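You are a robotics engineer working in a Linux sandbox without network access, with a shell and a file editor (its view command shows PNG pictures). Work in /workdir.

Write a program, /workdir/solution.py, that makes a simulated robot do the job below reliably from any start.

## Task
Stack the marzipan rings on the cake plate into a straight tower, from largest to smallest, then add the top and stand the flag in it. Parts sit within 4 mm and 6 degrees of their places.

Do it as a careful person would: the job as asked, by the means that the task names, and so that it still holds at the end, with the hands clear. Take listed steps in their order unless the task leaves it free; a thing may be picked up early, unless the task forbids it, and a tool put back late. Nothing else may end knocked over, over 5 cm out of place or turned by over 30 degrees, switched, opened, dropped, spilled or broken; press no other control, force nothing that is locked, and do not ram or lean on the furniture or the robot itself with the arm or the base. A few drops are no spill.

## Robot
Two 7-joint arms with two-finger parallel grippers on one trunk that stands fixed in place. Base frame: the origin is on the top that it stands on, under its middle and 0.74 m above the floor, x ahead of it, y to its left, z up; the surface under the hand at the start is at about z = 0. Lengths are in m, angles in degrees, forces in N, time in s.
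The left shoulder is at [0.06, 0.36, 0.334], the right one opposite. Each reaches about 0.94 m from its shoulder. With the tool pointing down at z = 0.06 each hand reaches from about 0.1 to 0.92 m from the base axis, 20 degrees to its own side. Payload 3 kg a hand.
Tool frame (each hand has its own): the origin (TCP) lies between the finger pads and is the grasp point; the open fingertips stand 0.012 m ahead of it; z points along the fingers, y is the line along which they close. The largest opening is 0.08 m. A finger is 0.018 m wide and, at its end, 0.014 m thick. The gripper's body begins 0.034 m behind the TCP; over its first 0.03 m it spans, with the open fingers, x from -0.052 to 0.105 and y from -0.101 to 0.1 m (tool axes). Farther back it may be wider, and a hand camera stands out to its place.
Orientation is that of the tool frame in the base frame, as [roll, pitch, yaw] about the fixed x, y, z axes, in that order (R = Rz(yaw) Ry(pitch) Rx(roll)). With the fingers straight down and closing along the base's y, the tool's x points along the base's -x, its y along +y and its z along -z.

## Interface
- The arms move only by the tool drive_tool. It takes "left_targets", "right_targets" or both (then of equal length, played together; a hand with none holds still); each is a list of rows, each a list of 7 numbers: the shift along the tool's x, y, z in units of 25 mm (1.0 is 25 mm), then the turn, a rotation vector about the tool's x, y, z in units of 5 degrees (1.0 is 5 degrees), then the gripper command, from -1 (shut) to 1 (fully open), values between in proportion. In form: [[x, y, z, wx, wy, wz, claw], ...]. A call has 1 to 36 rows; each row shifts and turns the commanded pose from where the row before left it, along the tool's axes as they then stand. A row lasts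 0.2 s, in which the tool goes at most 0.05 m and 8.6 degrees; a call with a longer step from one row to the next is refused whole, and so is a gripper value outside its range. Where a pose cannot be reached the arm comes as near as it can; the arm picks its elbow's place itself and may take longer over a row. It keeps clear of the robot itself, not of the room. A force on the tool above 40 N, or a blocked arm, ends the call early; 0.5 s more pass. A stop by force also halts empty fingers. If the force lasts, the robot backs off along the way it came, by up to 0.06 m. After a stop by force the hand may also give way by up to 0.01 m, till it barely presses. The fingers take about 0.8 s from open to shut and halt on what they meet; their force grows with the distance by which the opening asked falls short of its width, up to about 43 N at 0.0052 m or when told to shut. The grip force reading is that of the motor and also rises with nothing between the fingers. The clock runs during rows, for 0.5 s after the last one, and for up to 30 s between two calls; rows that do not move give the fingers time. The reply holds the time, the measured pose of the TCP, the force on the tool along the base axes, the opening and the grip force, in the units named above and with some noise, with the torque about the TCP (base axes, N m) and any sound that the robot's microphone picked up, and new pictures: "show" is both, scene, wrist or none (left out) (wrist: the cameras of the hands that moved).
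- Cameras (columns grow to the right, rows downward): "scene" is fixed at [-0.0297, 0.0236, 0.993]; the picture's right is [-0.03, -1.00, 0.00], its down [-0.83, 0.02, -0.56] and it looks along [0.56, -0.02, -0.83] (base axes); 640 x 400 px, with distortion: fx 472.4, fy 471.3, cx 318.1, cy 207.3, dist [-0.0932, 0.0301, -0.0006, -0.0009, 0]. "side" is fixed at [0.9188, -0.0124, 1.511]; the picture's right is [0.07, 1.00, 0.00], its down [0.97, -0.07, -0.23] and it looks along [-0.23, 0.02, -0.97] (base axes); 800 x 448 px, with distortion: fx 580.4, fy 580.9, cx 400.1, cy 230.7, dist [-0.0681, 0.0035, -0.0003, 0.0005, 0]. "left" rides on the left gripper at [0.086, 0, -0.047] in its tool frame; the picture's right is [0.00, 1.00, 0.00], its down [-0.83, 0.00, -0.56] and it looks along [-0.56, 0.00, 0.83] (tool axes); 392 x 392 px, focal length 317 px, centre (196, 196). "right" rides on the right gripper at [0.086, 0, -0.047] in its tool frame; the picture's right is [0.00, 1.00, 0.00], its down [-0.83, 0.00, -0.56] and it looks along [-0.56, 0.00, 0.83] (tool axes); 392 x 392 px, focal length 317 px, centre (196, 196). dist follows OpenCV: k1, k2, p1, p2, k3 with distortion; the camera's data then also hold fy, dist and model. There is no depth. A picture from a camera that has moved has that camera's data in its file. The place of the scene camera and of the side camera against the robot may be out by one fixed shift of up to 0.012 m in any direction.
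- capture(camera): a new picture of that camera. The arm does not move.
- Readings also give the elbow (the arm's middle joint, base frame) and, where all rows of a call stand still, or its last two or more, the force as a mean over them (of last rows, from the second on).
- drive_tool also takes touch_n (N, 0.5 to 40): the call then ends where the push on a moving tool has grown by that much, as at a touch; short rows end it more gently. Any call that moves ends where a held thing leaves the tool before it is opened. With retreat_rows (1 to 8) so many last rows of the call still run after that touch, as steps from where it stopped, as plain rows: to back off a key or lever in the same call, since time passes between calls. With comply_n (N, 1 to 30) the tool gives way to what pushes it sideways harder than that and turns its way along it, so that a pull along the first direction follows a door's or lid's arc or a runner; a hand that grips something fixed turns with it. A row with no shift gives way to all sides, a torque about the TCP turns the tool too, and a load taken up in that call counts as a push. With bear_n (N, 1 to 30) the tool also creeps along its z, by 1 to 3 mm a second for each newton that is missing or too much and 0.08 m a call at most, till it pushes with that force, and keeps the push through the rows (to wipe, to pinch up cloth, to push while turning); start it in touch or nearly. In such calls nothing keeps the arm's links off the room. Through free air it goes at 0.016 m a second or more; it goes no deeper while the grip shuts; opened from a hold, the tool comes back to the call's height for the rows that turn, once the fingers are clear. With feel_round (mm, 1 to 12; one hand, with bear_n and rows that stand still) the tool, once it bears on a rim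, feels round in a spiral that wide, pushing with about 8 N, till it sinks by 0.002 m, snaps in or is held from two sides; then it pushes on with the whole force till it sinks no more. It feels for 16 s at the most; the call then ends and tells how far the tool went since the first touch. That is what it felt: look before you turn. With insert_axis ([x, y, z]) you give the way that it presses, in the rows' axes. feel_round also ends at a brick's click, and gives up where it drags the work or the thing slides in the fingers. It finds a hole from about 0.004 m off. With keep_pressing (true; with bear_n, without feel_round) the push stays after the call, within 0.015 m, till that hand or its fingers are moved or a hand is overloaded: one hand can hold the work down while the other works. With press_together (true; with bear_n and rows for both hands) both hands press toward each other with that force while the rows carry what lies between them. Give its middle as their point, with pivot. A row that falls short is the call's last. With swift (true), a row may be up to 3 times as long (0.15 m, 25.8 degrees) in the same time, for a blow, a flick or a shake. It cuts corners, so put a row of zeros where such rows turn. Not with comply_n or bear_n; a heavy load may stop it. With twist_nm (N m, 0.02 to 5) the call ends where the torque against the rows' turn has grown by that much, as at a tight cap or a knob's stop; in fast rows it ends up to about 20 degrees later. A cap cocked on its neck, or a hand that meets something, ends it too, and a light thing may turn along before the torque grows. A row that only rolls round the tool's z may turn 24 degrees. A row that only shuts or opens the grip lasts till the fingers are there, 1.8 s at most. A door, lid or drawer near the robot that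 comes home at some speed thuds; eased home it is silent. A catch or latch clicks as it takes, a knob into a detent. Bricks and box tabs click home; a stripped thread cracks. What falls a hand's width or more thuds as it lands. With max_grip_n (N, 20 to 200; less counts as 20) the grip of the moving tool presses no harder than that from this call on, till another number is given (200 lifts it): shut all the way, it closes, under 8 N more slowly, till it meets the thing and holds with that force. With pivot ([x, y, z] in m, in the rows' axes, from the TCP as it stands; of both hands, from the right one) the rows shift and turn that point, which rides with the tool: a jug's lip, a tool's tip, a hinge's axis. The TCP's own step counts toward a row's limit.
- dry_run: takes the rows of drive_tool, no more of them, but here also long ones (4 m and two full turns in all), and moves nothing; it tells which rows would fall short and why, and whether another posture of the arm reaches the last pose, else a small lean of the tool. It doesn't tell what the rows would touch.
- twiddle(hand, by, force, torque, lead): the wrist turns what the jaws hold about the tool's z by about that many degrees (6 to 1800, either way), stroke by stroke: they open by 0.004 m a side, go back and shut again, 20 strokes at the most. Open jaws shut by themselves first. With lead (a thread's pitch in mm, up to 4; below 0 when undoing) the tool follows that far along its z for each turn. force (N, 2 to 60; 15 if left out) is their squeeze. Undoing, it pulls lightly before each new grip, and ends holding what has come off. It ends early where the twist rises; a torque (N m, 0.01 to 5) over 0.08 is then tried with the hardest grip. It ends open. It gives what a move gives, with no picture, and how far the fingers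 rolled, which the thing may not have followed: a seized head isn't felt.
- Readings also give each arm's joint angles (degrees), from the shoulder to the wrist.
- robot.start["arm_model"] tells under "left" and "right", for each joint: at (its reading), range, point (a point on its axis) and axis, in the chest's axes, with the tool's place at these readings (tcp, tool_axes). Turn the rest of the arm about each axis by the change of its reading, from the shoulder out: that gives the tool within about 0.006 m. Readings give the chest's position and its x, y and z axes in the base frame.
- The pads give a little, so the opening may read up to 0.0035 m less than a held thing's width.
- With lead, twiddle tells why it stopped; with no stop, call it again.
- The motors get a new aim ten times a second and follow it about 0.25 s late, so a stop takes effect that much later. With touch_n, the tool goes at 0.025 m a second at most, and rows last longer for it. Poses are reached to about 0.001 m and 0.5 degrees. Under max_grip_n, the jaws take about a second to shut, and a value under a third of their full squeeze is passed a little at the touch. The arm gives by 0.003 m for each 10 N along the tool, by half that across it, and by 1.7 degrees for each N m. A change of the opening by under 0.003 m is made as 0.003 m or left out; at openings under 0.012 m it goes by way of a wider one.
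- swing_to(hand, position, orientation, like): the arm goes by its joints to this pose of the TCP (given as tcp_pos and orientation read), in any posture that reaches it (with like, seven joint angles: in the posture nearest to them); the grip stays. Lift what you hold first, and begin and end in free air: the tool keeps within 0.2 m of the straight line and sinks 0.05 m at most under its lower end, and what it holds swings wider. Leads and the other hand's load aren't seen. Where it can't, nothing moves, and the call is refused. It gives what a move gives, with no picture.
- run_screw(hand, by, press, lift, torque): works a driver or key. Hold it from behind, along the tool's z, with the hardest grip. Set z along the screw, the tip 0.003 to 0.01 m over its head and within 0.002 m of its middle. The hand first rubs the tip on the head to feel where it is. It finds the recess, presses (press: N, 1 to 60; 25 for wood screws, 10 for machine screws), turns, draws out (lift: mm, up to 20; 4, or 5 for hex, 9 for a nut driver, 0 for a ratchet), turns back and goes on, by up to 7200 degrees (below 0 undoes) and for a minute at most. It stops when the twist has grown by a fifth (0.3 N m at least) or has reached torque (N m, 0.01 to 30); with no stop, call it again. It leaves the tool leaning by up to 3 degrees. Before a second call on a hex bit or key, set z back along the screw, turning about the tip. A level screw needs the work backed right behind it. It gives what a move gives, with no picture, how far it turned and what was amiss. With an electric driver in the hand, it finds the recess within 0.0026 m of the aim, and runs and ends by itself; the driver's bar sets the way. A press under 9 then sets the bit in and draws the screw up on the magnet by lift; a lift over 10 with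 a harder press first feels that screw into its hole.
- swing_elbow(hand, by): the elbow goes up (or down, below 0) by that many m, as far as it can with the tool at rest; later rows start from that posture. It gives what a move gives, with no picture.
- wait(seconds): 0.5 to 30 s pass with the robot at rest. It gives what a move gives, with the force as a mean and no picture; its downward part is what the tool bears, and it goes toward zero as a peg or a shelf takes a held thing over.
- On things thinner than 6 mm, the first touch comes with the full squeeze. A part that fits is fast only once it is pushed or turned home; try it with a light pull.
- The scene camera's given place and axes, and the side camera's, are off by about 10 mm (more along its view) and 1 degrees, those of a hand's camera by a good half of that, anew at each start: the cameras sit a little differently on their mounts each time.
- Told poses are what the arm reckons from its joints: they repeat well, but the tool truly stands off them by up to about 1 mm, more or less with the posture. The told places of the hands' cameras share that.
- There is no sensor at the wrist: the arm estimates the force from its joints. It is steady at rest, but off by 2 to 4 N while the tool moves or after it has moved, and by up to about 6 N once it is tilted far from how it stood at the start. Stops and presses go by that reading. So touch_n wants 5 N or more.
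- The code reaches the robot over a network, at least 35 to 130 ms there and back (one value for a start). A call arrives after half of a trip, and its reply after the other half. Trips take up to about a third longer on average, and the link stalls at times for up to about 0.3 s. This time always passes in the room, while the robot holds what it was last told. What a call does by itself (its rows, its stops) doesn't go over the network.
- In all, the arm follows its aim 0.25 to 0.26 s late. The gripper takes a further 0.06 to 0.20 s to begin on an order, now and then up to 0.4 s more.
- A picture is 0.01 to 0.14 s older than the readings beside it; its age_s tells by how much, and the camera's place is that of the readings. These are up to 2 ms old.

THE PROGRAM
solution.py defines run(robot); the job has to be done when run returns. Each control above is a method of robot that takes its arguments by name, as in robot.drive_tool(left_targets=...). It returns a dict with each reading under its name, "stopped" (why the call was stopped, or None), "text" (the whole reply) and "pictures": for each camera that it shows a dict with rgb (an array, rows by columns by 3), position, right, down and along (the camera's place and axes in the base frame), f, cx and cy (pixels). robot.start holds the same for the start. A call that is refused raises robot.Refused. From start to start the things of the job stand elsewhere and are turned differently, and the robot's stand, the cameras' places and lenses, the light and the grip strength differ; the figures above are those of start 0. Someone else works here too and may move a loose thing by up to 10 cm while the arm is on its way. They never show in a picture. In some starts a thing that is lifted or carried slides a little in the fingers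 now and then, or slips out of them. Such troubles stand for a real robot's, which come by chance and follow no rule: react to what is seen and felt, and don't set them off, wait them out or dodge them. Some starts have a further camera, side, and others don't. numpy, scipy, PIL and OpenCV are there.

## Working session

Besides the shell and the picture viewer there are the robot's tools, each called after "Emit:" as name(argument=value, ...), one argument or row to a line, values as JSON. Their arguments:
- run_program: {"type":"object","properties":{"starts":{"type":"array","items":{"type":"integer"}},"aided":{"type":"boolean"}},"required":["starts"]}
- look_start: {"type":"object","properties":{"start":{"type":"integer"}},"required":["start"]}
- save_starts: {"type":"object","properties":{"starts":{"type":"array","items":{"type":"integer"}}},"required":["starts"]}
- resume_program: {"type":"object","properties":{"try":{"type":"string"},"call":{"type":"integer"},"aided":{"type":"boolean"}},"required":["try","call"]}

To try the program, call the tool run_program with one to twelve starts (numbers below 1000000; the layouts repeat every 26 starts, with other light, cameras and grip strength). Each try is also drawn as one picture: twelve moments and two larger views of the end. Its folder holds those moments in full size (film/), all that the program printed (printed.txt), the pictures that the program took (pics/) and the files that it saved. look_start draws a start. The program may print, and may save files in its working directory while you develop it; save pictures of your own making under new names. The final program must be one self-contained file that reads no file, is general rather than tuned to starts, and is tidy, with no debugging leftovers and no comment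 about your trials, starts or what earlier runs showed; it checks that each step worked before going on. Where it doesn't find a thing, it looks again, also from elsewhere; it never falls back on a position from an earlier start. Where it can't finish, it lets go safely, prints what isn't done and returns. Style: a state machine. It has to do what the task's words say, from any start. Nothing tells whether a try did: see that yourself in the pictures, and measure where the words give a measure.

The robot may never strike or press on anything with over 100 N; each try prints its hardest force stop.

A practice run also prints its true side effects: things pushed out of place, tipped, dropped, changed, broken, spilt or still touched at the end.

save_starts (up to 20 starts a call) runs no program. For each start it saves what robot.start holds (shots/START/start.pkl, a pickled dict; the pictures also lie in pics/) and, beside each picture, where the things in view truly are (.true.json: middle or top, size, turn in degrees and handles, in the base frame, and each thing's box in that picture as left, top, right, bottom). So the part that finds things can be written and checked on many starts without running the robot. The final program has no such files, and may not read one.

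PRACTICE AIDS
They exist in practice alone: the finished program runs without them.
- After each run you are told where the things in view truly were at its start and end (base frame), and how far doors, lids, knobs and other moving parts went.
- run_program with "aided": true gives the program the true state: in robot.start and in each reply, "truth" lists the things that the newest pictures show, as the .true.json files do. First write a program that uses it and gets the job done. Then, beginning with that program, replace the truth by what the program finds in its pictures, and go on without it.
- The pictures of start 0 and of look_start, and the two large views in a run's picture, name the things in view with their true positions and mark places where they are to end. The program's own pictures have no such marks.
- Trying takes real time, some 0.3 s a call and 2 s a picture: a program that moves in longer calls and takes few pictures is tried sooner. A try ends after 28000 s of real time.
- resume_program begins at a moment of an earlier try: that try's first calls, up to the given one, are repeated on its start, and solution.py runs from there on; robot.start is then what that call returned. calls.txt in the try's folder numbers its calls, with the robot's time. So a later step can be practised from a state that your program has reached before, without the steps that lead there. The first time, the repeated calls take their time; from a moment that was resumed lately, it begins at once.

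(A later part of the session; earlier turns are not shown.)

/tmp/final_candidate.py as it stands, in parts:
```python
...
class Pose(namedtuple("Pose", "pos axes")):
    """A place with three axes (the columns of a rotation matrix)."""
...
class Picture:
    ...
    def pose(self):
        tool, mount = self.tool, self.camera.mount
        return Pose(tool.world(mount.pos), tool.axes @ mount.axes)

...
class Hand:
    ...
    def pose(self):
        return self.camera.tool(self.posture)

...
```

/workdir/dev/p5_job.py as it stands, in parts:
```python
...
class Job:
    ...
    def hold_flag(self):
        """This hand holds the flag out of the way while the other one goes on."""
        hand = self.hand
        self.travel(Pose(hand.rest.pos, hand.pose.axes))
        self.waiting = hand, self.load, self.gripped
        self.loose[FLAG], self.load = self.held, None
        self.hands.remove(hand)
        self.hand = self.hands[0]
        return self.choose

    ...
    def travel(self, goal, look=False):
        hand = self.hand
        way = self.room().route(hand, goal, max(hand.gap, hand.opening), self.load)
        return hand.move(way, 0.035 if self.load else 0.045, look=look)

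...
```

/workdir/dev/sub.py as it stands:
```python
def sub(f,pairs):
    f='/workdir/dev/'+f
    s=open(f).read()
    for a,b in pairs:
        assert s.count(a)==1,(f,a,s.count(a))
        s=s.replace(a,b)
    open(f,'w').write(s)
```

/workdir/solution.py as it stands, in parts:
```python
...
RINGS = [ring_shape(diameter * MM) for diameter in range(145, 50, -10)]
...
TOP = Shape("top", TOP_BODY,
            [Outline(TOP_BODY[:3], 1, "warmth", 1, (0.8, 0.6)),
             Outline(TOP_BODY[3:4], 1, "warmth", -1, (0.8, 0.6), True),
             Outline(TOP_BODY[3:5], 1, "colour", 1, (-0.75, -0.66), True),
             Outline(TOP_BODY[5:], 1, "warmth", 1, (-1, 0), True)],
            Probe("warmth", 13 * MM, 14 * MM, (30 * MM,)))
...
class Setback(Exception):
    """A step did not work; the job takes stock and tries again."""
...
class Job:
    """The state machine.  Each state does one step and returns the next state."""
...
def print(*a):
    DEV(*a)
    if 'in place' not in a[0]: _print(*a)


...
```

```bash
cd /workdir && cat dev/p4_grips.py && cat dev/p3_motion.py
```

```text
# --------------------------------------------------------------------- grips

# Marzipan is soft, so the fingers are asked to close only `squeeze` past its width.
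# `radius` is where the fingers hold a ring's wall, or 0 to hold the part across.
# `tips` and `waist` are the heights of the fingertips and of the pads' bearing above its underside.
Hold = namedtuple("Hold", "radius width squeeze opening tips waist", defaults=(3 * MM, 10 * MM))
Grip = namedtuple("Grip", "hand pose opening")
# A look at a target, with the tool's yaw and pitch; `face` is the side to see it from, if any.
View = namedtuple("View", "target distance yaw pitch face", defaults=(0, None))
APPROACH = 0.045
RELEASE = 0.013
MAX_TILT = 40
PITCHES = (0, -8, 8, -15, 15, -21, 21, 28)
STEEP_PITCHES = (-28, -36, 36, -44, 44)


def hold_for(shape):
    width = 2 * shape.radius
    if shape is FLAG:
        return Hold(0, width, width, 0.032, 90 * MM, 101 * MM)
    if width < 0.07:
        return Hold(0, width, 5.5 * MM, width + 0.014)
    hold = Hold(shape.radius - WALL / 2 - 0.4 * MM, WALL, 3 * MM, 0.034)
    return hold._replace(tips=5 * MM) if shape is RINGS[0] else hold


def fingertips(pose, opening):
    tips = box_corners(*finger_boxes(opening)[0])
    return pose.world(np.concatenate([tips, tips * [1, -1, 1]]))


def strain(hand, pose):
    """Cost of a pose for the arm: it likes a middling twist and some reach to spare."""
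    stretch = hand.stretch(pose)
    return (hand.twist(pose) / 100) ** 2 + max(stretch - 0.64, 0.29 - stretch, 0) / 0.05


def crowding(clearance):
    return np.inf if clearance < 0.5 * MM else max(0.016 - clearance, 0) ** 2 / 0.007 ** 2


def cheapest(options, further_cost):
    """The best of (cost, option) pairs; the further cost is worked out only where it matters."""
    least, best = np.inf, None
    for cost, option in sorted(options, key=lambda pair: pair[0]):
        if cost >= least:
            break
        cost += further_cost(option)
        if cost < least:
            least, best = cost, option
    return best


def plan_grip(part, hands, room, failed=()):
    """The best way, if any, to take the part: square, clear, and across grips that failed.

    Where room is tight, the fingers open less and do not reach as deep.
    """
    hold, frame = hold_for(part.shape), part.frame
    pitches = PITCHES + (STEEP_PITCHES if part.tilt > MAX_TILT else ())
    sides = (1, -1) if hold.radius else (0,)
    options = []
    for yaw, pitch, side, tight in product(range(0, 360, 10), pitches, sides, (False, True)):
        axes, opening = frame.axes @ attitude(yaw, pitch), hold.opening - 6 * MM * tight
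        pose = Pose(part.pos + hold.waist * part.axis + side * hold.radius * axes[:, 1], axes)
        ahead = 12 * MM + 9 * MM * np.tan(np.radians(abs(pitch)))
        pose = pose.backed(ahead - (hold.waist - hold.tips) / np.cos(np.radians(pitch)))
        rise = max(1.5 * MM - room.ground_gap(fingertips(pose, opening)), 2 * MM * tight)
        if rise > 4.5 * MM:
            continue
        pose = pose.backed(rise / np.cos(np.radians(pitch)))
        cost = (pitch / 8) ** 2 if hold.radius else abs(pitch) / 10
        cost += rise / (1.5 * MM) + tight
        cost += sum(8 if apart(pose.pos, other.pos) < 0.04 else 5
                    for other in failed if abs(axes[:, 1] @ other.axes[:, 1]) > 0.6)
        if part.shape is FLAG:
            toward_camera, toward_finger = part.side @ axes[:, 0], abs(part.side @ axes[:, 1])
            cost += (toward_camera > 0) + 3 * (toward_camera > 0.95) + 9 * (toward_finger > 0.6)
        for hand in hands:
            if hand.reaches(pose) and hand.reaches(pose.backed(APPROACH)):
                across = max(-hand.side * part.pos[1], 0) / 0.05
                options.append((cost + across + strain(hand, pose), Grip(hand, pose, opening)))

    def hindrance(grip):
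        slanted = angle_between(part.axis, -grip.pose.axes[:, 2]) > max(PITCHES) + 1
        if slanted and Room([part], None).clearance(*grip) < 2 * MM:
            return np.inf
        return crowding(room.clearance(*grip))

    return cheapest(options, hindrance)


def placing_pose(load, seat, yaw):
    """The tool pose that puts the load (a body in the tool frame) upright on the seat."""
    axes = turn("z", yaw) @ rotation(-lean_vector(DOWN @ load.axis)) @ DOWN
    return Pose(seat - axes @ load.pos, axes)


def present_yaw(hand, load):
    """The yaw for setting the load down as it faces now."""
    spin = hand.pose.axes @ placing_pose(load, hand.pose.pos, 0).axes.T
    return np.degrees(np.arctan2(spin[1, 0], spin[0, 0]))


def plan_placing(hand, load, seat, room):
    """The best yaw for setting the load down.  The flag is to keep facing the same way."""
    options = []
    for yaw in present_yaw(hand, load) + np.arange(0, 360, 15):
        pose = placing_pose(load, seat, yaw)
        if hand.reaches(pose) and hand.reaches(pose.shifted(0.07 * UP)):
            swing = abs(hand.yaw(pose) - hand.yaw(hand.pose))
            options.append((strain(hand, pose) + swing / (15 if load.shape is FLAG else 90), yaw))
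    yaw = cheapest(options, lambda yaw: crowding(
        room.clearance(hand, placing_pose(load, seat, yaw), hand.gap + RELEASE) - 5 * MM))
    if yaw is None:
        raise Setback("there is no room to set it down")
    return yaw


def plan_view(hand, view, room, screens):
    """A pose near the one asked for from which the target is seen free of the screens."""
    target, distance, yaw, pitch, face = view
    options = []
    for turned, tipped, farther in product(range(-180, 180, 20), (0, -12, 15, -30), (1, 1.3, 1.7)):
        pose = hand.facing(target, distance * farther, attitude(yaw + turned, pitch + tipped))
        if pitch + tipped > -20 and hand.reaches(pose):
            swing = abs(hand.yaw(pose) - yaw)
            cost = swing / 60 + abs(tipped) / 15 + 3 * (farther - 1) + strain(hand, pose)
            if face is not None:
                slant = angle_between(unit(pose.world(hand.camera.told.pos) - target), face)
                cost += max(slant - 38, 0) / 3
            options.append((cost, pose))

    def hindrance(pose):
        eye = pose.world(hand.camera.told.pos)
        hidden = any(screen.covers(eye, target[None], 0.025)[0] for screen in screens)
        return 3 * hidden + crowding(room.clearance(hand, pose, OPEN) - 0.01)

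    pose = cheapest(options, hindrance)
    if not pose:
        raise Setback("there is no room to look")
    return pose


# -------------------------------------------------------------------- motion

DOWN = np.diag([-1.0, 1.0, -1.0])
OPEN = 0.08
# The hand behind its fingers, as boxes in the tool frame: palm, camera bracket and flange.
HAND = (([-0.033, -0.102, -0.2], [0.033, 0.102, -0.034]),
        ([-0.054, -0.026, -0.11], [0.107, 0.026, -0.034]),
        ([-0.047, -0.047, -0.2], [0.047, 0.047, -0.09]))
HAND_CORNERS = np.concatenate([box_corners(*box) for box in HAND])
ARM_RADIUS = 0.058
MAX_ROWS = 36


class Setback(Exception):
    """A step did not work; the job takes stock and tries again."""


def attitude(yaw, pitch=0.0):
    """Tool axes, fingers down.  A pitch above zero raises the camera's side."""
    return turn("z", yaw) @ DOWN @ turn("y", pitch)


class Room:
    """What a hand has to keep clear of: parts, the ground and the leaflet.

    The leaflet leans back from behind the board, so all that strip is kept clear.
    """

    def __init__(self, bodies, board, hands=()):
        self.points = np.concatenate([np.zeros((0, 3))] + [it.points() for it in (*bodies, *hands)])
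        self.plates = [body for body in bodies if body.shape is PLATE]
        self.board = board

    def ground_gap(self, points):
        """The least height of the points above the table, the board or the plate's rim."""
        ground = np.full(len(points), BOARD_HEIGHT)
        if self.board:
            ground *= box_distance(self.board.local(points)[:, :2], *BOARD) < 6 * MM
        for plate in self.plates:
            radii = np.linalg.norm((points - plate.pos)[:, :2], axis=1)
            ground[radii < PLATE.radius + 6 * MM] = plate.pos[2] + PLATE.height
        return (points[:, 2] - ground).min()

    def leaflet_gap(self, points):
        if not self.board:
            return np.inf
        x, y, z = self.board.local(points).T
        face = 0.9 * (x - BOARD[0][0] + 0.02 + 0.45 * z)
        beside = np.abs(y - np.mean(BOARD, axis=0)[1]) - 0.32
        beyond = np.stack([face, beside, z - 0.255], axis=1)
        return box_distance(beyond, [-2] * 3, [0] * 3).min()

    def clearance(self, hand, pose, opening, load=None):
        """The least gap between these and the arm, the hand or the load in its fingers."""
        local = pose.local(self.points)
        local = local[np.abs(local[:, :2]).max(axis=1) < 0.2]
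        mirrored = np.column_stack([local[:, 0], np.abs(local[:, 1]), local[:, 2]])
        gaps = [box_distance(mirrored, *box).min(initial=1) for box in finger_boxes(opening)]
        corners = pose.world(HAND_CORNERS)
        gaps += [box_distance(local, *box).min(initial=1) - 3 * MM for box in HAND]
        gaps += [self.ground_gap(corners) - 3 * MM, self.leaflet_gap(corners)]
        arm = hand.forearm(pose)
        tall = self.points[self.points[:, 2] > 0.08]
        gaps += [np.linalg.norm(tall[:, None] - arm, axis=-1).min(initial=1) - ARM_RADIUS,
                 self.leaflet_gap(arm) - ARM_RADIUS]
        if load:
            points = load.points()
            box = points.min(axis=0), points.max(axis=0)
            gaps += [box_distance(local, *box).min(initial=1),
                     self.leaflet_gap(pose.world(box_corners(*box)))]
        return min(gaps)

    def route(self, hand, goal, opening, load):
        """The lowest way to the goal that keeps well clear: straight, or up, across and down."""
        ends = [(pose, self.clearance(hand, pose, opening, load)) for pose in (hand.pose, goal)]

        def slack(pose):
            wanted = min(gap - 2 * MM + 0.3 * (apart(pose.pos, end.pos)
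                                               + 0.1 * np.linalg.norm(pose.axes - end.axes))
                         for end, gap in ends)
            return self.clearance(hand, pose, opening, load) - min(wanted, 0.02)

        ways = [[goal]]
        for height in np.arange(min(hand.pose.pos[2], goal.pos[2]) + 0.03, 0.46, 0.03):
            ways.append([hand.within_reach(end.shifted(UP * (height - end.pos[2])))
                         for end, _ in ends if end.pos[2] < height] + [goal])
        for way in ways:
            if all(slack(pose) >= 0 for leg in zip([hand.pose] + way, way)
                   for pose in hand.between(*leg, np.linspace(0, 1, hand.steps(*leg, 0.02) + 1))):
                return way
        raise Setback("there is no clear way")


class Hand:
    REACH = 0.695
    MAX_TWIST = 125

    def __init__(self, robot, name):
        self.robot, self.name = robot, name
        self.side = 1 if name == "left" else -1
        self.model = robot.start["arm_model"][name]
        self.pivots = np.add(robot.start["chest position"], self.model["point"])
        self.shoulder = self.pivots[1]
        self.rest = Pose(self.shoulder + [0.6, 0.1 * self.side, 0.0], attitude(0))
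        self.note(robot.start)
        self.opening = OPEN
        self.camera = Camera(self.posture.told, robot.start["pictures"][name])

    def note(self, reply):
        axes = Rotation.from_euler("xyz", reply[f"{self.name}_orientation"], degrees=True)
        told = Pose(np.array(reply[f"{self.name}_tcp_pos"]), axes.as_matrix())
        self.gap = reply[f"{self.name}_finger_gap"]
        self.squeeze = reply[f"{self.name}_grasp_force"]
        self.joints = reply[f"{self.name}_joint angles"]
        self.elbow = np.array(reply[f"{self.name}_elbow"])
        link, screws = TOOL, []
        turns = np.radians(np.subtract(self.joints, self.model["at"]))
        for pivot, axis, angle in zip(self.pivots[:6], self.model["axis"], turns):
            pivot, axis = link.world(pivot), link.axes @ axis
            screws.append([*np.cross(axis, told.pos - pivot), *axis])
            spin = rotation(angle * axis)
            link = Pose(pivot + spin @ (link.pos - pivot), spin @ link.axes)
        self.posture = Posture(told, np.array(screws))

    @property
    def pose(self):
        return self.camera.tool(self.posture)

    @property
    def holding(self):
        return self.squeeze > 1 and self.gap > 3 * MM

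    @property
    def contorted(self):
        return abs(self.joints[2]) > 50

    def points(self):
        """The hand as something for the other hand to keep clear of."""
        finger = np.concatenate([box_points(*box, 4 * MM) for box in finger_boxes(self.gap)])
        body = [box_points(*box, 0.02) for box in HAND]
        return self.pose.world(np.concatenate([finger, finger * [1, -1, 1], *body]))

    def forearm(self, pose):
        """Middles of balls that fill the arm's end.  The forearm bulges to the inner side."""
        wrist, axis = self.wrist(pose), pose.axes[:, 2]
        back = unit(self.shoulder - wrist)
        to_elbow = unit(back + min(1.3 * (0.8 - self.stretch(pose)), 0.6) * UP)
        inward = self.side * unit(np.cross(back, axis))
        return np.array([pose.pos - 0.207 * axis] + [
            wrist + along * to_elbow + aside * inward
            for along, aside in ((0, 0), (0, 0.07), (0.07, 0), (0.07, 0.06), (0.14, 0.03))])

    def wrist(self, pose):
        axis = pose.axes[:, 2]
        flange = pose.pos - 0.207 * axis
        back = self.shoulder - flange
        return flange + 0.088 * unit(back - (back @ axis) * axis)

    def stretch(self, pose):
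        return np.linalg.norm(self.wrist(pose) - self.shoulder)

    @property
    def elbow_swing(self):
        """How far the elbow has swung aside from its highest place."""
        line = unit(self.wrist(self.pose) - self.shoulder)
        upper_arm = self.elbow - self.shoulder
        return angle_between(unit(np.cross(line, UP)), unit(np.cross(line, upper_arm)))

    def easy_yaw(self, place):
        """The yaw at which the last joint is in the middle of its range."""
        x, y, _ = place - self.shoulder
        return np.degrees(np.arctan2(y, x)) - 45 * self.side

    def twist(self, pose):
        level = rotation(-lean_vector(-pose.axes[:, 2])) @ pose.axes @ DOWN
        yaw = np.degrees(np.arctan2(level[1, 0], level[0, 0]))
        return (yaw - self.easy_yaw(pose.pos) + 180) % 360 - 180

    def yaw(self, pose):
        return self.easy_yaw(pose.pos) + self.twist(pose)

    def reaches(self, pose):
        return 0.235 < self.stretch(pose) < self.REACH and abs(self.twist(pose)) < self.MAX_TWIST

    def within_reach(self, pose):
        while self.stretch(pose) > self.REACH:
            pose = pose.shifted(5 * MM * unit((self.shoulder - pose.pos) * [1, 1, 0]))
        return pose

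    def facing(self, target, distance, axes):
        """The pose with these axes from which the camera looks straight at the target."""
        mount = self.camera.told
        return Pose(target - axes @ (mount.pos + distance * mount.axes[:, 2]), axes)

    def steps(self, start, goal, pace):
        """Rows needed from pose to pose."""
        lean = angle_between(start.axes[:, 2], goal.axes[:, 2])
        swing = lean + abs(self.yaw(goal) - self.yaw(start))
        return int(max(np.linalg.norm(goal.pos - start.pos) / pace, swing / 7.5)) + 1

    def between(self, start, goal, shares):
        """Poses part of the way along, turning the way round that the last joint allows."""
        first, last = (np.concatenate([pose.pos, lean_vector(-pose.axes[:, 2]), [self.yaw(pose)]])
                       for pose in (start, goal))
        for share in shares:
            mix = first + share * (last - first)
            yield Pose(mix[:3], rotation(mix[3:6]) @ attitude(mix[6]))

    def move(self, way, pace=0.045, touch=None, look=False):
        """Go through the poses; return the picture from the end if asked to look.

        With `touch` the move is slow and ends early at that force.
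        """
        if self.elbow_swing > 20:
            self.note(self.robot.swing_elbow(hand=self.name, by=0.3))
        poses = [self.pose]
        for goal in way:
            if touch:
                lengths = [1] * self.steps(poses[-1], goal, 4.5 * MM)
            else:
                lengths = [0.4] + [1] * (self.steps(poses[-1], goal, pace) - 1) + [0.5, 0.15]
            poses += self.between(poses[-1], goal, np.cumsum(lengths) / sum(lengths))
        skew = self.posture.told.axes @ self.pose.axes.T
        poses = [Pose(pose.pos, skew @ pose.axes) for pose in poses]
        rows = [[*a.local(b.pos) / 0.025,
                 *Rotation.from_matrix(a.axes.T @ b.axes).as_rotvec(degrees=True) / 5]
                for a, b in zip(poses, poses[1:] + poses[-1:])]
        was_holding = self.holding
        reply = self.drive(rows, look, **({"touch_n": touch} if touch else {}))
        if was_holding and not self.holding:
            raise Setback("it slipped out of the fingers")
        if not touch and np.linalg.norm(self.pose.pos - way[-1].pos) > 8 * MM:
            raise Setback(f"the {self.name} hand fell short: {reply['stopped']}")
        return self.picture(reply["pictures"]) if look else None

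    def picture(self, shots=None):
        shots = shots or self.robot.capture(camera=self.name)["pictures"]
        return Picture(self.camera, shots[self.name], self.posture, self.gap)

    def set_fingers(self, opening):
        self.opening = opening
        self.drive([[0] * 6] * 3, False, max_grip_n=20)

    def pinch(self, hold):
        """Close on a part.  The jaws only hold steady while well short of the opening asked."""
        self.set_fingers(hold.width - hold.squeeze)
        if self.opening > 0.01 and (self.squeeze < 4 or self.gap - self.opening < 1.2 * MM):
            self.set_fingers(self.opening - 3.2 * MM)
        if not self.holding or not -8 * MM < self.gap - hold.width < 4 * MM:
            raise Setback("the fingers did not close on it")

    def drive(self, rows, look, **options):
        rows = [[float(value) for value in (*row, 2 * self.opening / OPEN - 1)] for row in rows]
        while True:
            chunk, rows = rows[:MAX_ROWS], rows[MAX_ROWS:]
            reply = self.robot.drive_tool(**{f"{self.name}_targets": chunk}, **options,
                                          show="wrist" if look and not rows else "none")
            self.note(reply)
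            if reply["stopped"] or not rows:
                return reply

    def straighten(self):
        """Bring the elbow back up, with the hand at its place of rest."""
        self.note(self.robot.swing_to(hand=self.name, position=self.rest.pos.tolist(),
                                      orientation=[180, 0, 180], like=[0, 20, 0, 110, 0, 50, 0]))
```

```bash
cd /workdir/dev && cat build.sh && cat extra_near.py | head -40 && cat > _e.py <<'EOF'
from sub import sub
sub('p5_job.py',[("self.travel(Pose(hand.rest.pos, hand.pose.axes))","self.travel(Pose(hand.rest.pos, self.grip.axes))")])
EOF
python3 _e.py && cat /tmp/fin.py
```

```text
#!/bin/bash
cd /workdir
cat dev/p[0-9]_*.py > solution.py
[ "$1" = dev ] && cat dev/tail_dev.py >> solution.py
python3 -c "import ast;ast.parse(open('/workdir/solution.py').read())" && wc -l solution.py

_travel = Job.travel
_rng = None
_dropped = set()
def _dropping(self, goal, look=False):
    global _rng
    if _rng is None:
        _rng = np.random.default_rng(int(abs(self.hand.robot.start['left_tcp_pos'][0] + self.hand.robot.start['right_tcp_pos'][1]) * 1e4))
    hand = self.hand
    if _sys._getframe(1).f_code.co_name == 'carry' and self.shape in RINGS[1:8] and self.shape not in _dropped and _rng.random() < 0.45:
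        _dropped.add(self.shape)
        way = self.room().route(hand, goal, max(hand.gap, hand.opening), self.load)
        legs = list(zip([hand.pose] + way, way))
        stops = [(k, p) for k, leg in enumerate(legs) for p in hand.between(*leg, np.linspace(0.02, 1, hand.steps(*leg, 0.004) + 1))
                 if 0.025 < apart(self.load.carried(TOOL, p).pos, self.seat()) < 0.125]
        if stops:
            k, stop = stops[_rng.integers(len(stops))]
            hand.move(way[:k] + [stop], 0.035)
            print('TEST DROP ' + self.shape.name, np.round(self.held.pos, 3), 'from seat', round(apart(self.held.pos, self.seat()), 3))
            hand.set_fingers(hand.gap + 0.008)
            raise Setback("it slipped out of the fingers")
    return _travel(self, goal, look)
_dropping.__name__ = 'travel'
Job.travel = _dropping
_choose = Job.choose
def _one(self):
    if len(self.tower) >= 8 and self.sound == len(self.tower) and not self.survey_due: return None
    return _choose(self)
Job.choose = _one
import sys; sys.path.insert(0,'/workdir/dev')
exec(open('/workdir/dev/common.py').read())
A=[]
for run in sys.argv[1:]:
    if not os.path.exists(f'/workdir/runs/{run}/log.pkl'): continue
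    st,log=pickle.load(open(f'/workdir/runs/{run}/log.pkl','rb'))
    if 'complete' not in open(f'/workdir/runs/{run}/dev.txt').read(): continue
    T={};O={}
    for tag,r in log:
        for o in r.get('truth') or []:
            b=tbody(o)
            if b: T[b.shape]=b; O[b.shape]=o
    y=np.radians(O[FLAG]['yaw']); ax=np.array([[np.cos(y),np.sin(y)],[-np.sin(y),np.cos(y)]])
    d=lambda s,t=PLATE: ax@(T[s].pos-T[t].pos)[:2]*1000
    worst=max(RINGS,key=lambda s:np.linalg.norm(d(s)))
    h=[h for h in ('left','right') for tag,r in log if tag.endswith(' top') and r.get(h+'_grasp_force',0)>1][-1]
    print(run,h[0],'top',d(TOP),'top-55',d(TOP,RINGS[-1]),'flag',d(FLAG),'flag-top',d(FLAG,TOP),O[FLAG]['tilt'],'worst',worst.name[:3],np.linalg.norm(d(worst)).round(1))
    A.append(np.r_[d(TOP),d(TOP,RINGS[-1]),d(FLAG),d(FLAG,TOP)])
A=np.array(A); print(A.mean(0),A.std(0))
```

```bash
cd /workdir/dev && cat > extra_hem.py <<'EOF'

_inspect = Job.inspect
_forced = set()
def _hemmed(self):
    key = int(abs(self.hand.robot.start['left_tcp_pos'][0]) * 1e4) % 2
    target = RINGS[-1] if key else TOP
    if self.shape is target and not _forced:
        _forced.add(1)
        self.hemmed_in = True
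        print('TEST HEM', target.name)
        raise Setback("there is no room to take it")
    return _inspect(self)
_hemmed.__name__ = 'inspect'
Job.inspect = _hemmed
EOF
./build.sh dev && cat extra_hem.py >> ../solution.py
```

```text
2010 solution.py
```

Emit:
run_program(
  starts=[103,104,105,106],
  aided=true,
)

```text
start 103: the program ran to its end; ended at 478 s after 193 calls; force stops 0; side effects: none; picture: runs/043_start103/film.png
truly, at the start (base frame, m): blue-rimmed cake plate middle [0.465, -0.052, 0.02], turned 91.0 degrees; marzipan ring middle [0.371, -0.413, 0.02], turned 165.0 degrees; marzipan ring middle [0.417, 0.132, 0.02], turned 91.0 degrees; marzipan ring middle [0.591, -0.426, 0.02], turned -178.0 degrees; marzipan ring middle [0.428, 0.35, 0.02], turned 85.0 degrees; marzipan ring middle [0.443, -0.24, 0.02], turned -16.0 degrees; marzipan ring middle [0.577, 0.349, 0.02], turned -88.0 degrees; marzipan ring middle [0.625, -0.284, 0.02], turned 179.0 degrees; marzipan ring middle [0.581, 0.18, 0.02], turned 91.0 degrees; marzipan ring middle [0.637, -0.174, 0.02], turned 91.0 degrees; marzipan ring middle [0.675, 0.118, 0.02], turned -105.0 degrees; marzipan top middle [0.578, 0.095, 0.024], turned -143.0 degrees; cake flag middle [0.634, 0.022, 0.064], turned 91.0 degrees; cake board middle [0.51, -0.051, 0.013], turned 91.0 degrees; ring cake leaflet middle [0.189, 0.02, 0.133], turned 96.0 degrees
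truly, at the end (base frame, m): blue-rimmed cake plate middle [0.465, -0.052, 0.02], turned 91.0 degrees; marzipan ring middle [0.465, -0.052, 0.031], turned 165.0 degrees; marzipan ring middle [0.465, -0.052, 0.048], turned 61.0 degrees; marzipan ring middle [0.465, -0.052, 0.065], turned -177.0 degrees; marzipan ring middle [0.464, -0.053, 0.082], turned 85.0 degrees; marzipan ring middle [0.464, -0.053, 0.099], turned -15.0 degrees; marzipan ring middle [0.464, -0.053, 0.116], turned -87.0 degrees; marzipan ring middle [0.464, -0.052, 0.133], turned 178.0 degrees; marzipan ring middle [0.463, -0.05, 0.15], turned 90.0 degrees; marzipan ring middle [0.464, -0.053, 0.167], turned 91.0 degrees; marzipan ring middle [0.465, -0.052, 0.184], turned -105.0 degrees; marzipan top middle [0.465, -0.052, 0.205], turned -144.0 degrees; cake flag middle [0.447, -0.037, 0.248], turned 140.0 degrees
115 mm ring: it slipped out of the fingers
TEST HEM top
top: there is no room to take it
flag: it met something on the way down
The tower is complete.

start 104: the program ran to its end; ended at 493 s after 200 calls; force stops 0; side effects: none; picture: runs/043_start104/film.png
truly, at the start (base frame, m): blue-rimmed cake plate middle [0.465, -0.006, 0.02], turned 90.0 degrees; marzipan ring middle [0.384, -0.417, 0.018], turned 97.0 degrees; marzipan ring middle [0.42, 0.179, 0.02], turned 90.0 degrees; marzipan ring middle [0.649, -0.418, 0.018], turned 159.0 degrees; marzipan ring middle [0.337, 0.388, 0.018], turned 23.0 degrees; marzipan ring middle [0.399, -0.197, 0.02], turned -11.0 degrees; marzipan ring middle [0.541, 0.434, 0.017], turned -63.0 degrees; marzipan ring middle [0.517, -0.171, 0.02], turned -93.0 degrees; marzipan ring middle [0.586, 0.223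, 0.02], turned 90.0 degrees; marzipan ring middle [0.659, -0.161, 0.02], turned -85.0 degrees; marzipan ring middle [0.675, 0.15, 0.02], turned 128.0 degrees; marzipan top middle [0.657, -0.069, 0.024], turned -156.0 degrees; cake flag middle [0.635, 0.064, 0.064], turned 90.0 degrees; cake board middle [0.51, -0.006, 0.013], turned 90.0 degrees; ring cake leaflet middle [0.184, -0.023, 0.133], turned 90.0 degrees
truly, at the end (base frame, m): blue-rimmed cake plate middle [0.465, -0.006, 0.02], turned 90.0 degrees; marzipan ring middle [0.464, -0.007, 0.031], turned 96.0 degrees; marzipan ring middle [0.464, -0.007, 0.048], turned 60.0 degrees; marzipan ring middle [0.465, -0.006, 0.065], turned 159.0 degrees; marzipan ring middle [0.464, -0.007, 0.082], turned 75.0 degrees; marzipan ring middle [0.465, -0.006, 0.099], turned -11.0 degrees; marzipan ring middle [0.464, -0.006, 0.116], turned -64.0 degrees; marzipan ring middle [0.466, -0.006, 0.133], turned -95.0 degrees; marzipan ring middle [0.465, -0.006, 0.15], turned 89.0 degrees; marzipan ring middle [0.465, -0.006, 0.167], turned -85.0 degrees; marzipan ring middle [0.463, -0.006, 0.184], turned 128.0 degrees; marzipan top middle [0.465, -0.007, 0.205], turned -155.0 degrees; cake flag middle [0.447, 0.009, 0.248], turned 139.0 degrees
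115 mm ring: it has shifted too far in the fingers
TEST HEM top
top: there is no room to take it
flag: it met something on the way down
The tower is complete.

start 105: the program ran to its end; ended at 433 s after 175 calls; force stops 0; side effects: none; picture: runs/043_start105/film.png
truly, at the start (base frame, m): blue-rimmed cake plate middle [0.515, -0.005, 0.02], turned 91.0 degrees; marzipan ring middle [0.481, -0.44, 0.019], turned 3.0 degrees; marzipan ring middle [0.468, 0.18, 0.02], turned 91.0 degrees; marzipan ring middle [0.674, -0.332, 0.02], turned -6.0 degrees; marzipan ring middle [0.366, 0.354, 0.017], turned 123.0 degrees; marzipan ring middle [0.492, -0.193, 0.02], turned -168.0 degrees; marzipan ring middle [0.645, 0.38, 0.02], turned 84.0 degrees; marzipan ring middle [0.617, -0.209, 0.02], turned 91.0 degrees; marzipan ring middle [0.617, 0.262, 0.02], turned 33.0 degrees; marzipan ring middle [0.725, -0.142, 0.02], turned -7.0 degrees; marzipan ring middle [0.66, 0.141, 0.02], turned 165.0 degrees; marzipan top middle [0.739, -0.043, 0.021], turned -67.0 degrees; cake flag middle [0.684, 0.068, 0.064], turned 91.0 degrees; cake board middle [0.56, -0.005, 0.013], turned 91.0 degrees; ring cake leaflet middle [0.246, -0.084, 0.133], turned 86.0 degrees
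truly, at the end (base frame, m): blue-rimmed cake plate middle [0.515, -0.005, 0.02], turned 91.0 degrees; marzipan ring middle [0.515, -0.005, 0.031], turned -13.0 degrees; marzipan ring middle [0.515, -0.005, 0.048], turned 105.0 degrees; marzipan ring middle [0.515, -0.005, 0.065], turned -6.0 degrees; marzipan ring middle [0.516, -0.005, 0.082], turned 17.0 degrees; marzipan ring middle [0.515, -0.005, 0.099], turned -167.0 degrees; marzipan ring middle [0.516, -0.003, 0.116], turned 84.0 degrees; marzipan ring middle [0.515, -0.006, 0.133], turned 91.0 degrees; marzipan ring middle [0.515, -0.004, 0.15], turned 33.0 degrees; marzipan ring middle [0.513, -0.006, 0.167], turned -7.0 degrees; marzipan ring middle [0.515, -0.006, 0.184], turned 165.0 degrees; marzipan top middle [0.515, -0.006, 0.205], turned -62.0 degrees; cake flag middle [0.514, 0.018, 0.248], turned 91.0 degrees
TEST HEM 55 mm ring
55 mm ring: there is no room to take it
The tower is complete.

start 106: the program ran to its end; ended at 440 s after 178 calls; force stops 0; side effects: none; picture: runs/043_start106/film.png
truly, at the start (base frame, m): blue-rimmed cake plate middle [0.479, -0.021, 0.02], turned 90.0 degrees; marzipan ring middle [0.39, -0.403, 0.02], turned 104.0 degrees; marzipan ring middle [0.435, 0.164, 0.02], turned 90.0 degrees; marzipan ring middle [0.642, -0.45, 0.02], turned 106.0 degrees; marzipan ring middle [0.494, 0.415, 0.018], turned -136.0 degrees; marzipan ring middle [0.429, -0.233, 0.02], turned -16.0 degrees; marzipan ring middle [0.648, 0.363, 0.02], turned -9.0 degrees; marzipan ring middle [0.6, -0.245, 0.02], turned -2.0 degrees; marzipan ring middle [0.576, 0.229, 0.02], turned -178.0 degrees; marzipan ring middle [0.648, -0.147, 0.02], turned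 90.0 degrees; marzipan ring middle [0.679, 0.151, 0.02], turned -18.0 degrees; marzipan top middle [0.591, 0.107, 0.024], turned 83.0 degrees; cake flag middle [0.65, 0.049, 0.064], turned 90.0 degrees; cake board middle [0.524, -0.021, 0.013], turned 90.0 degrees; ring cake leaflet middle [0.228, -0.038, 0.133], turned 87.0 degrees
truly, at the end (base frame, m): blue-rimmed cake plate middle [0.479, -0.021, 0.02], turned 90.0 degrees; marzipan ring middle [0.479, -0.02, 0.031], turned 103.0 degrees; marzipan ring middle [0.479, -0.021, 0.048], turned 59.0 degrees; marzipan ring middle [0.479, -0.021, 0.065], turned 107.0 degrees; marzipan ring middle [0.48, -0.021, 0.082], turned -134.0 degrees; marzipan ring middle [0.478, -0.022, 0.099], turned -15.0 degrees; marzipan ring middle [0.479, -0.02, 0.116], turned -9.0 degrees; marzipan ring middle [0.479, -0.022, 0.133], turned 0.0 degrees; marzipan ring middle [0.48, -0.021, 0.15], turned -178.0 degrees; marzipan ring middle [0.479, -0.021, 0.167], turned 90.0 degrees; marzipan ring middle [0.48, -0.021, 0.184], turned -19.0 degrees; marzipan top middle [0.479, -0.023, 0.205], turned 82.0 degrees; cake flag middle [0.479, 0.001, 0.248], turned 90.0 degrees
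truly, parts that move: gift tray left inner wall turns from 90 (shut) to 0 (open) degrees: -0 at the start, -0 to -0 on the way, -0 at the end
85 mm ring: the two views of it disagree
TEST HEM top
top: there is no room to take it
The tower is complete.
```

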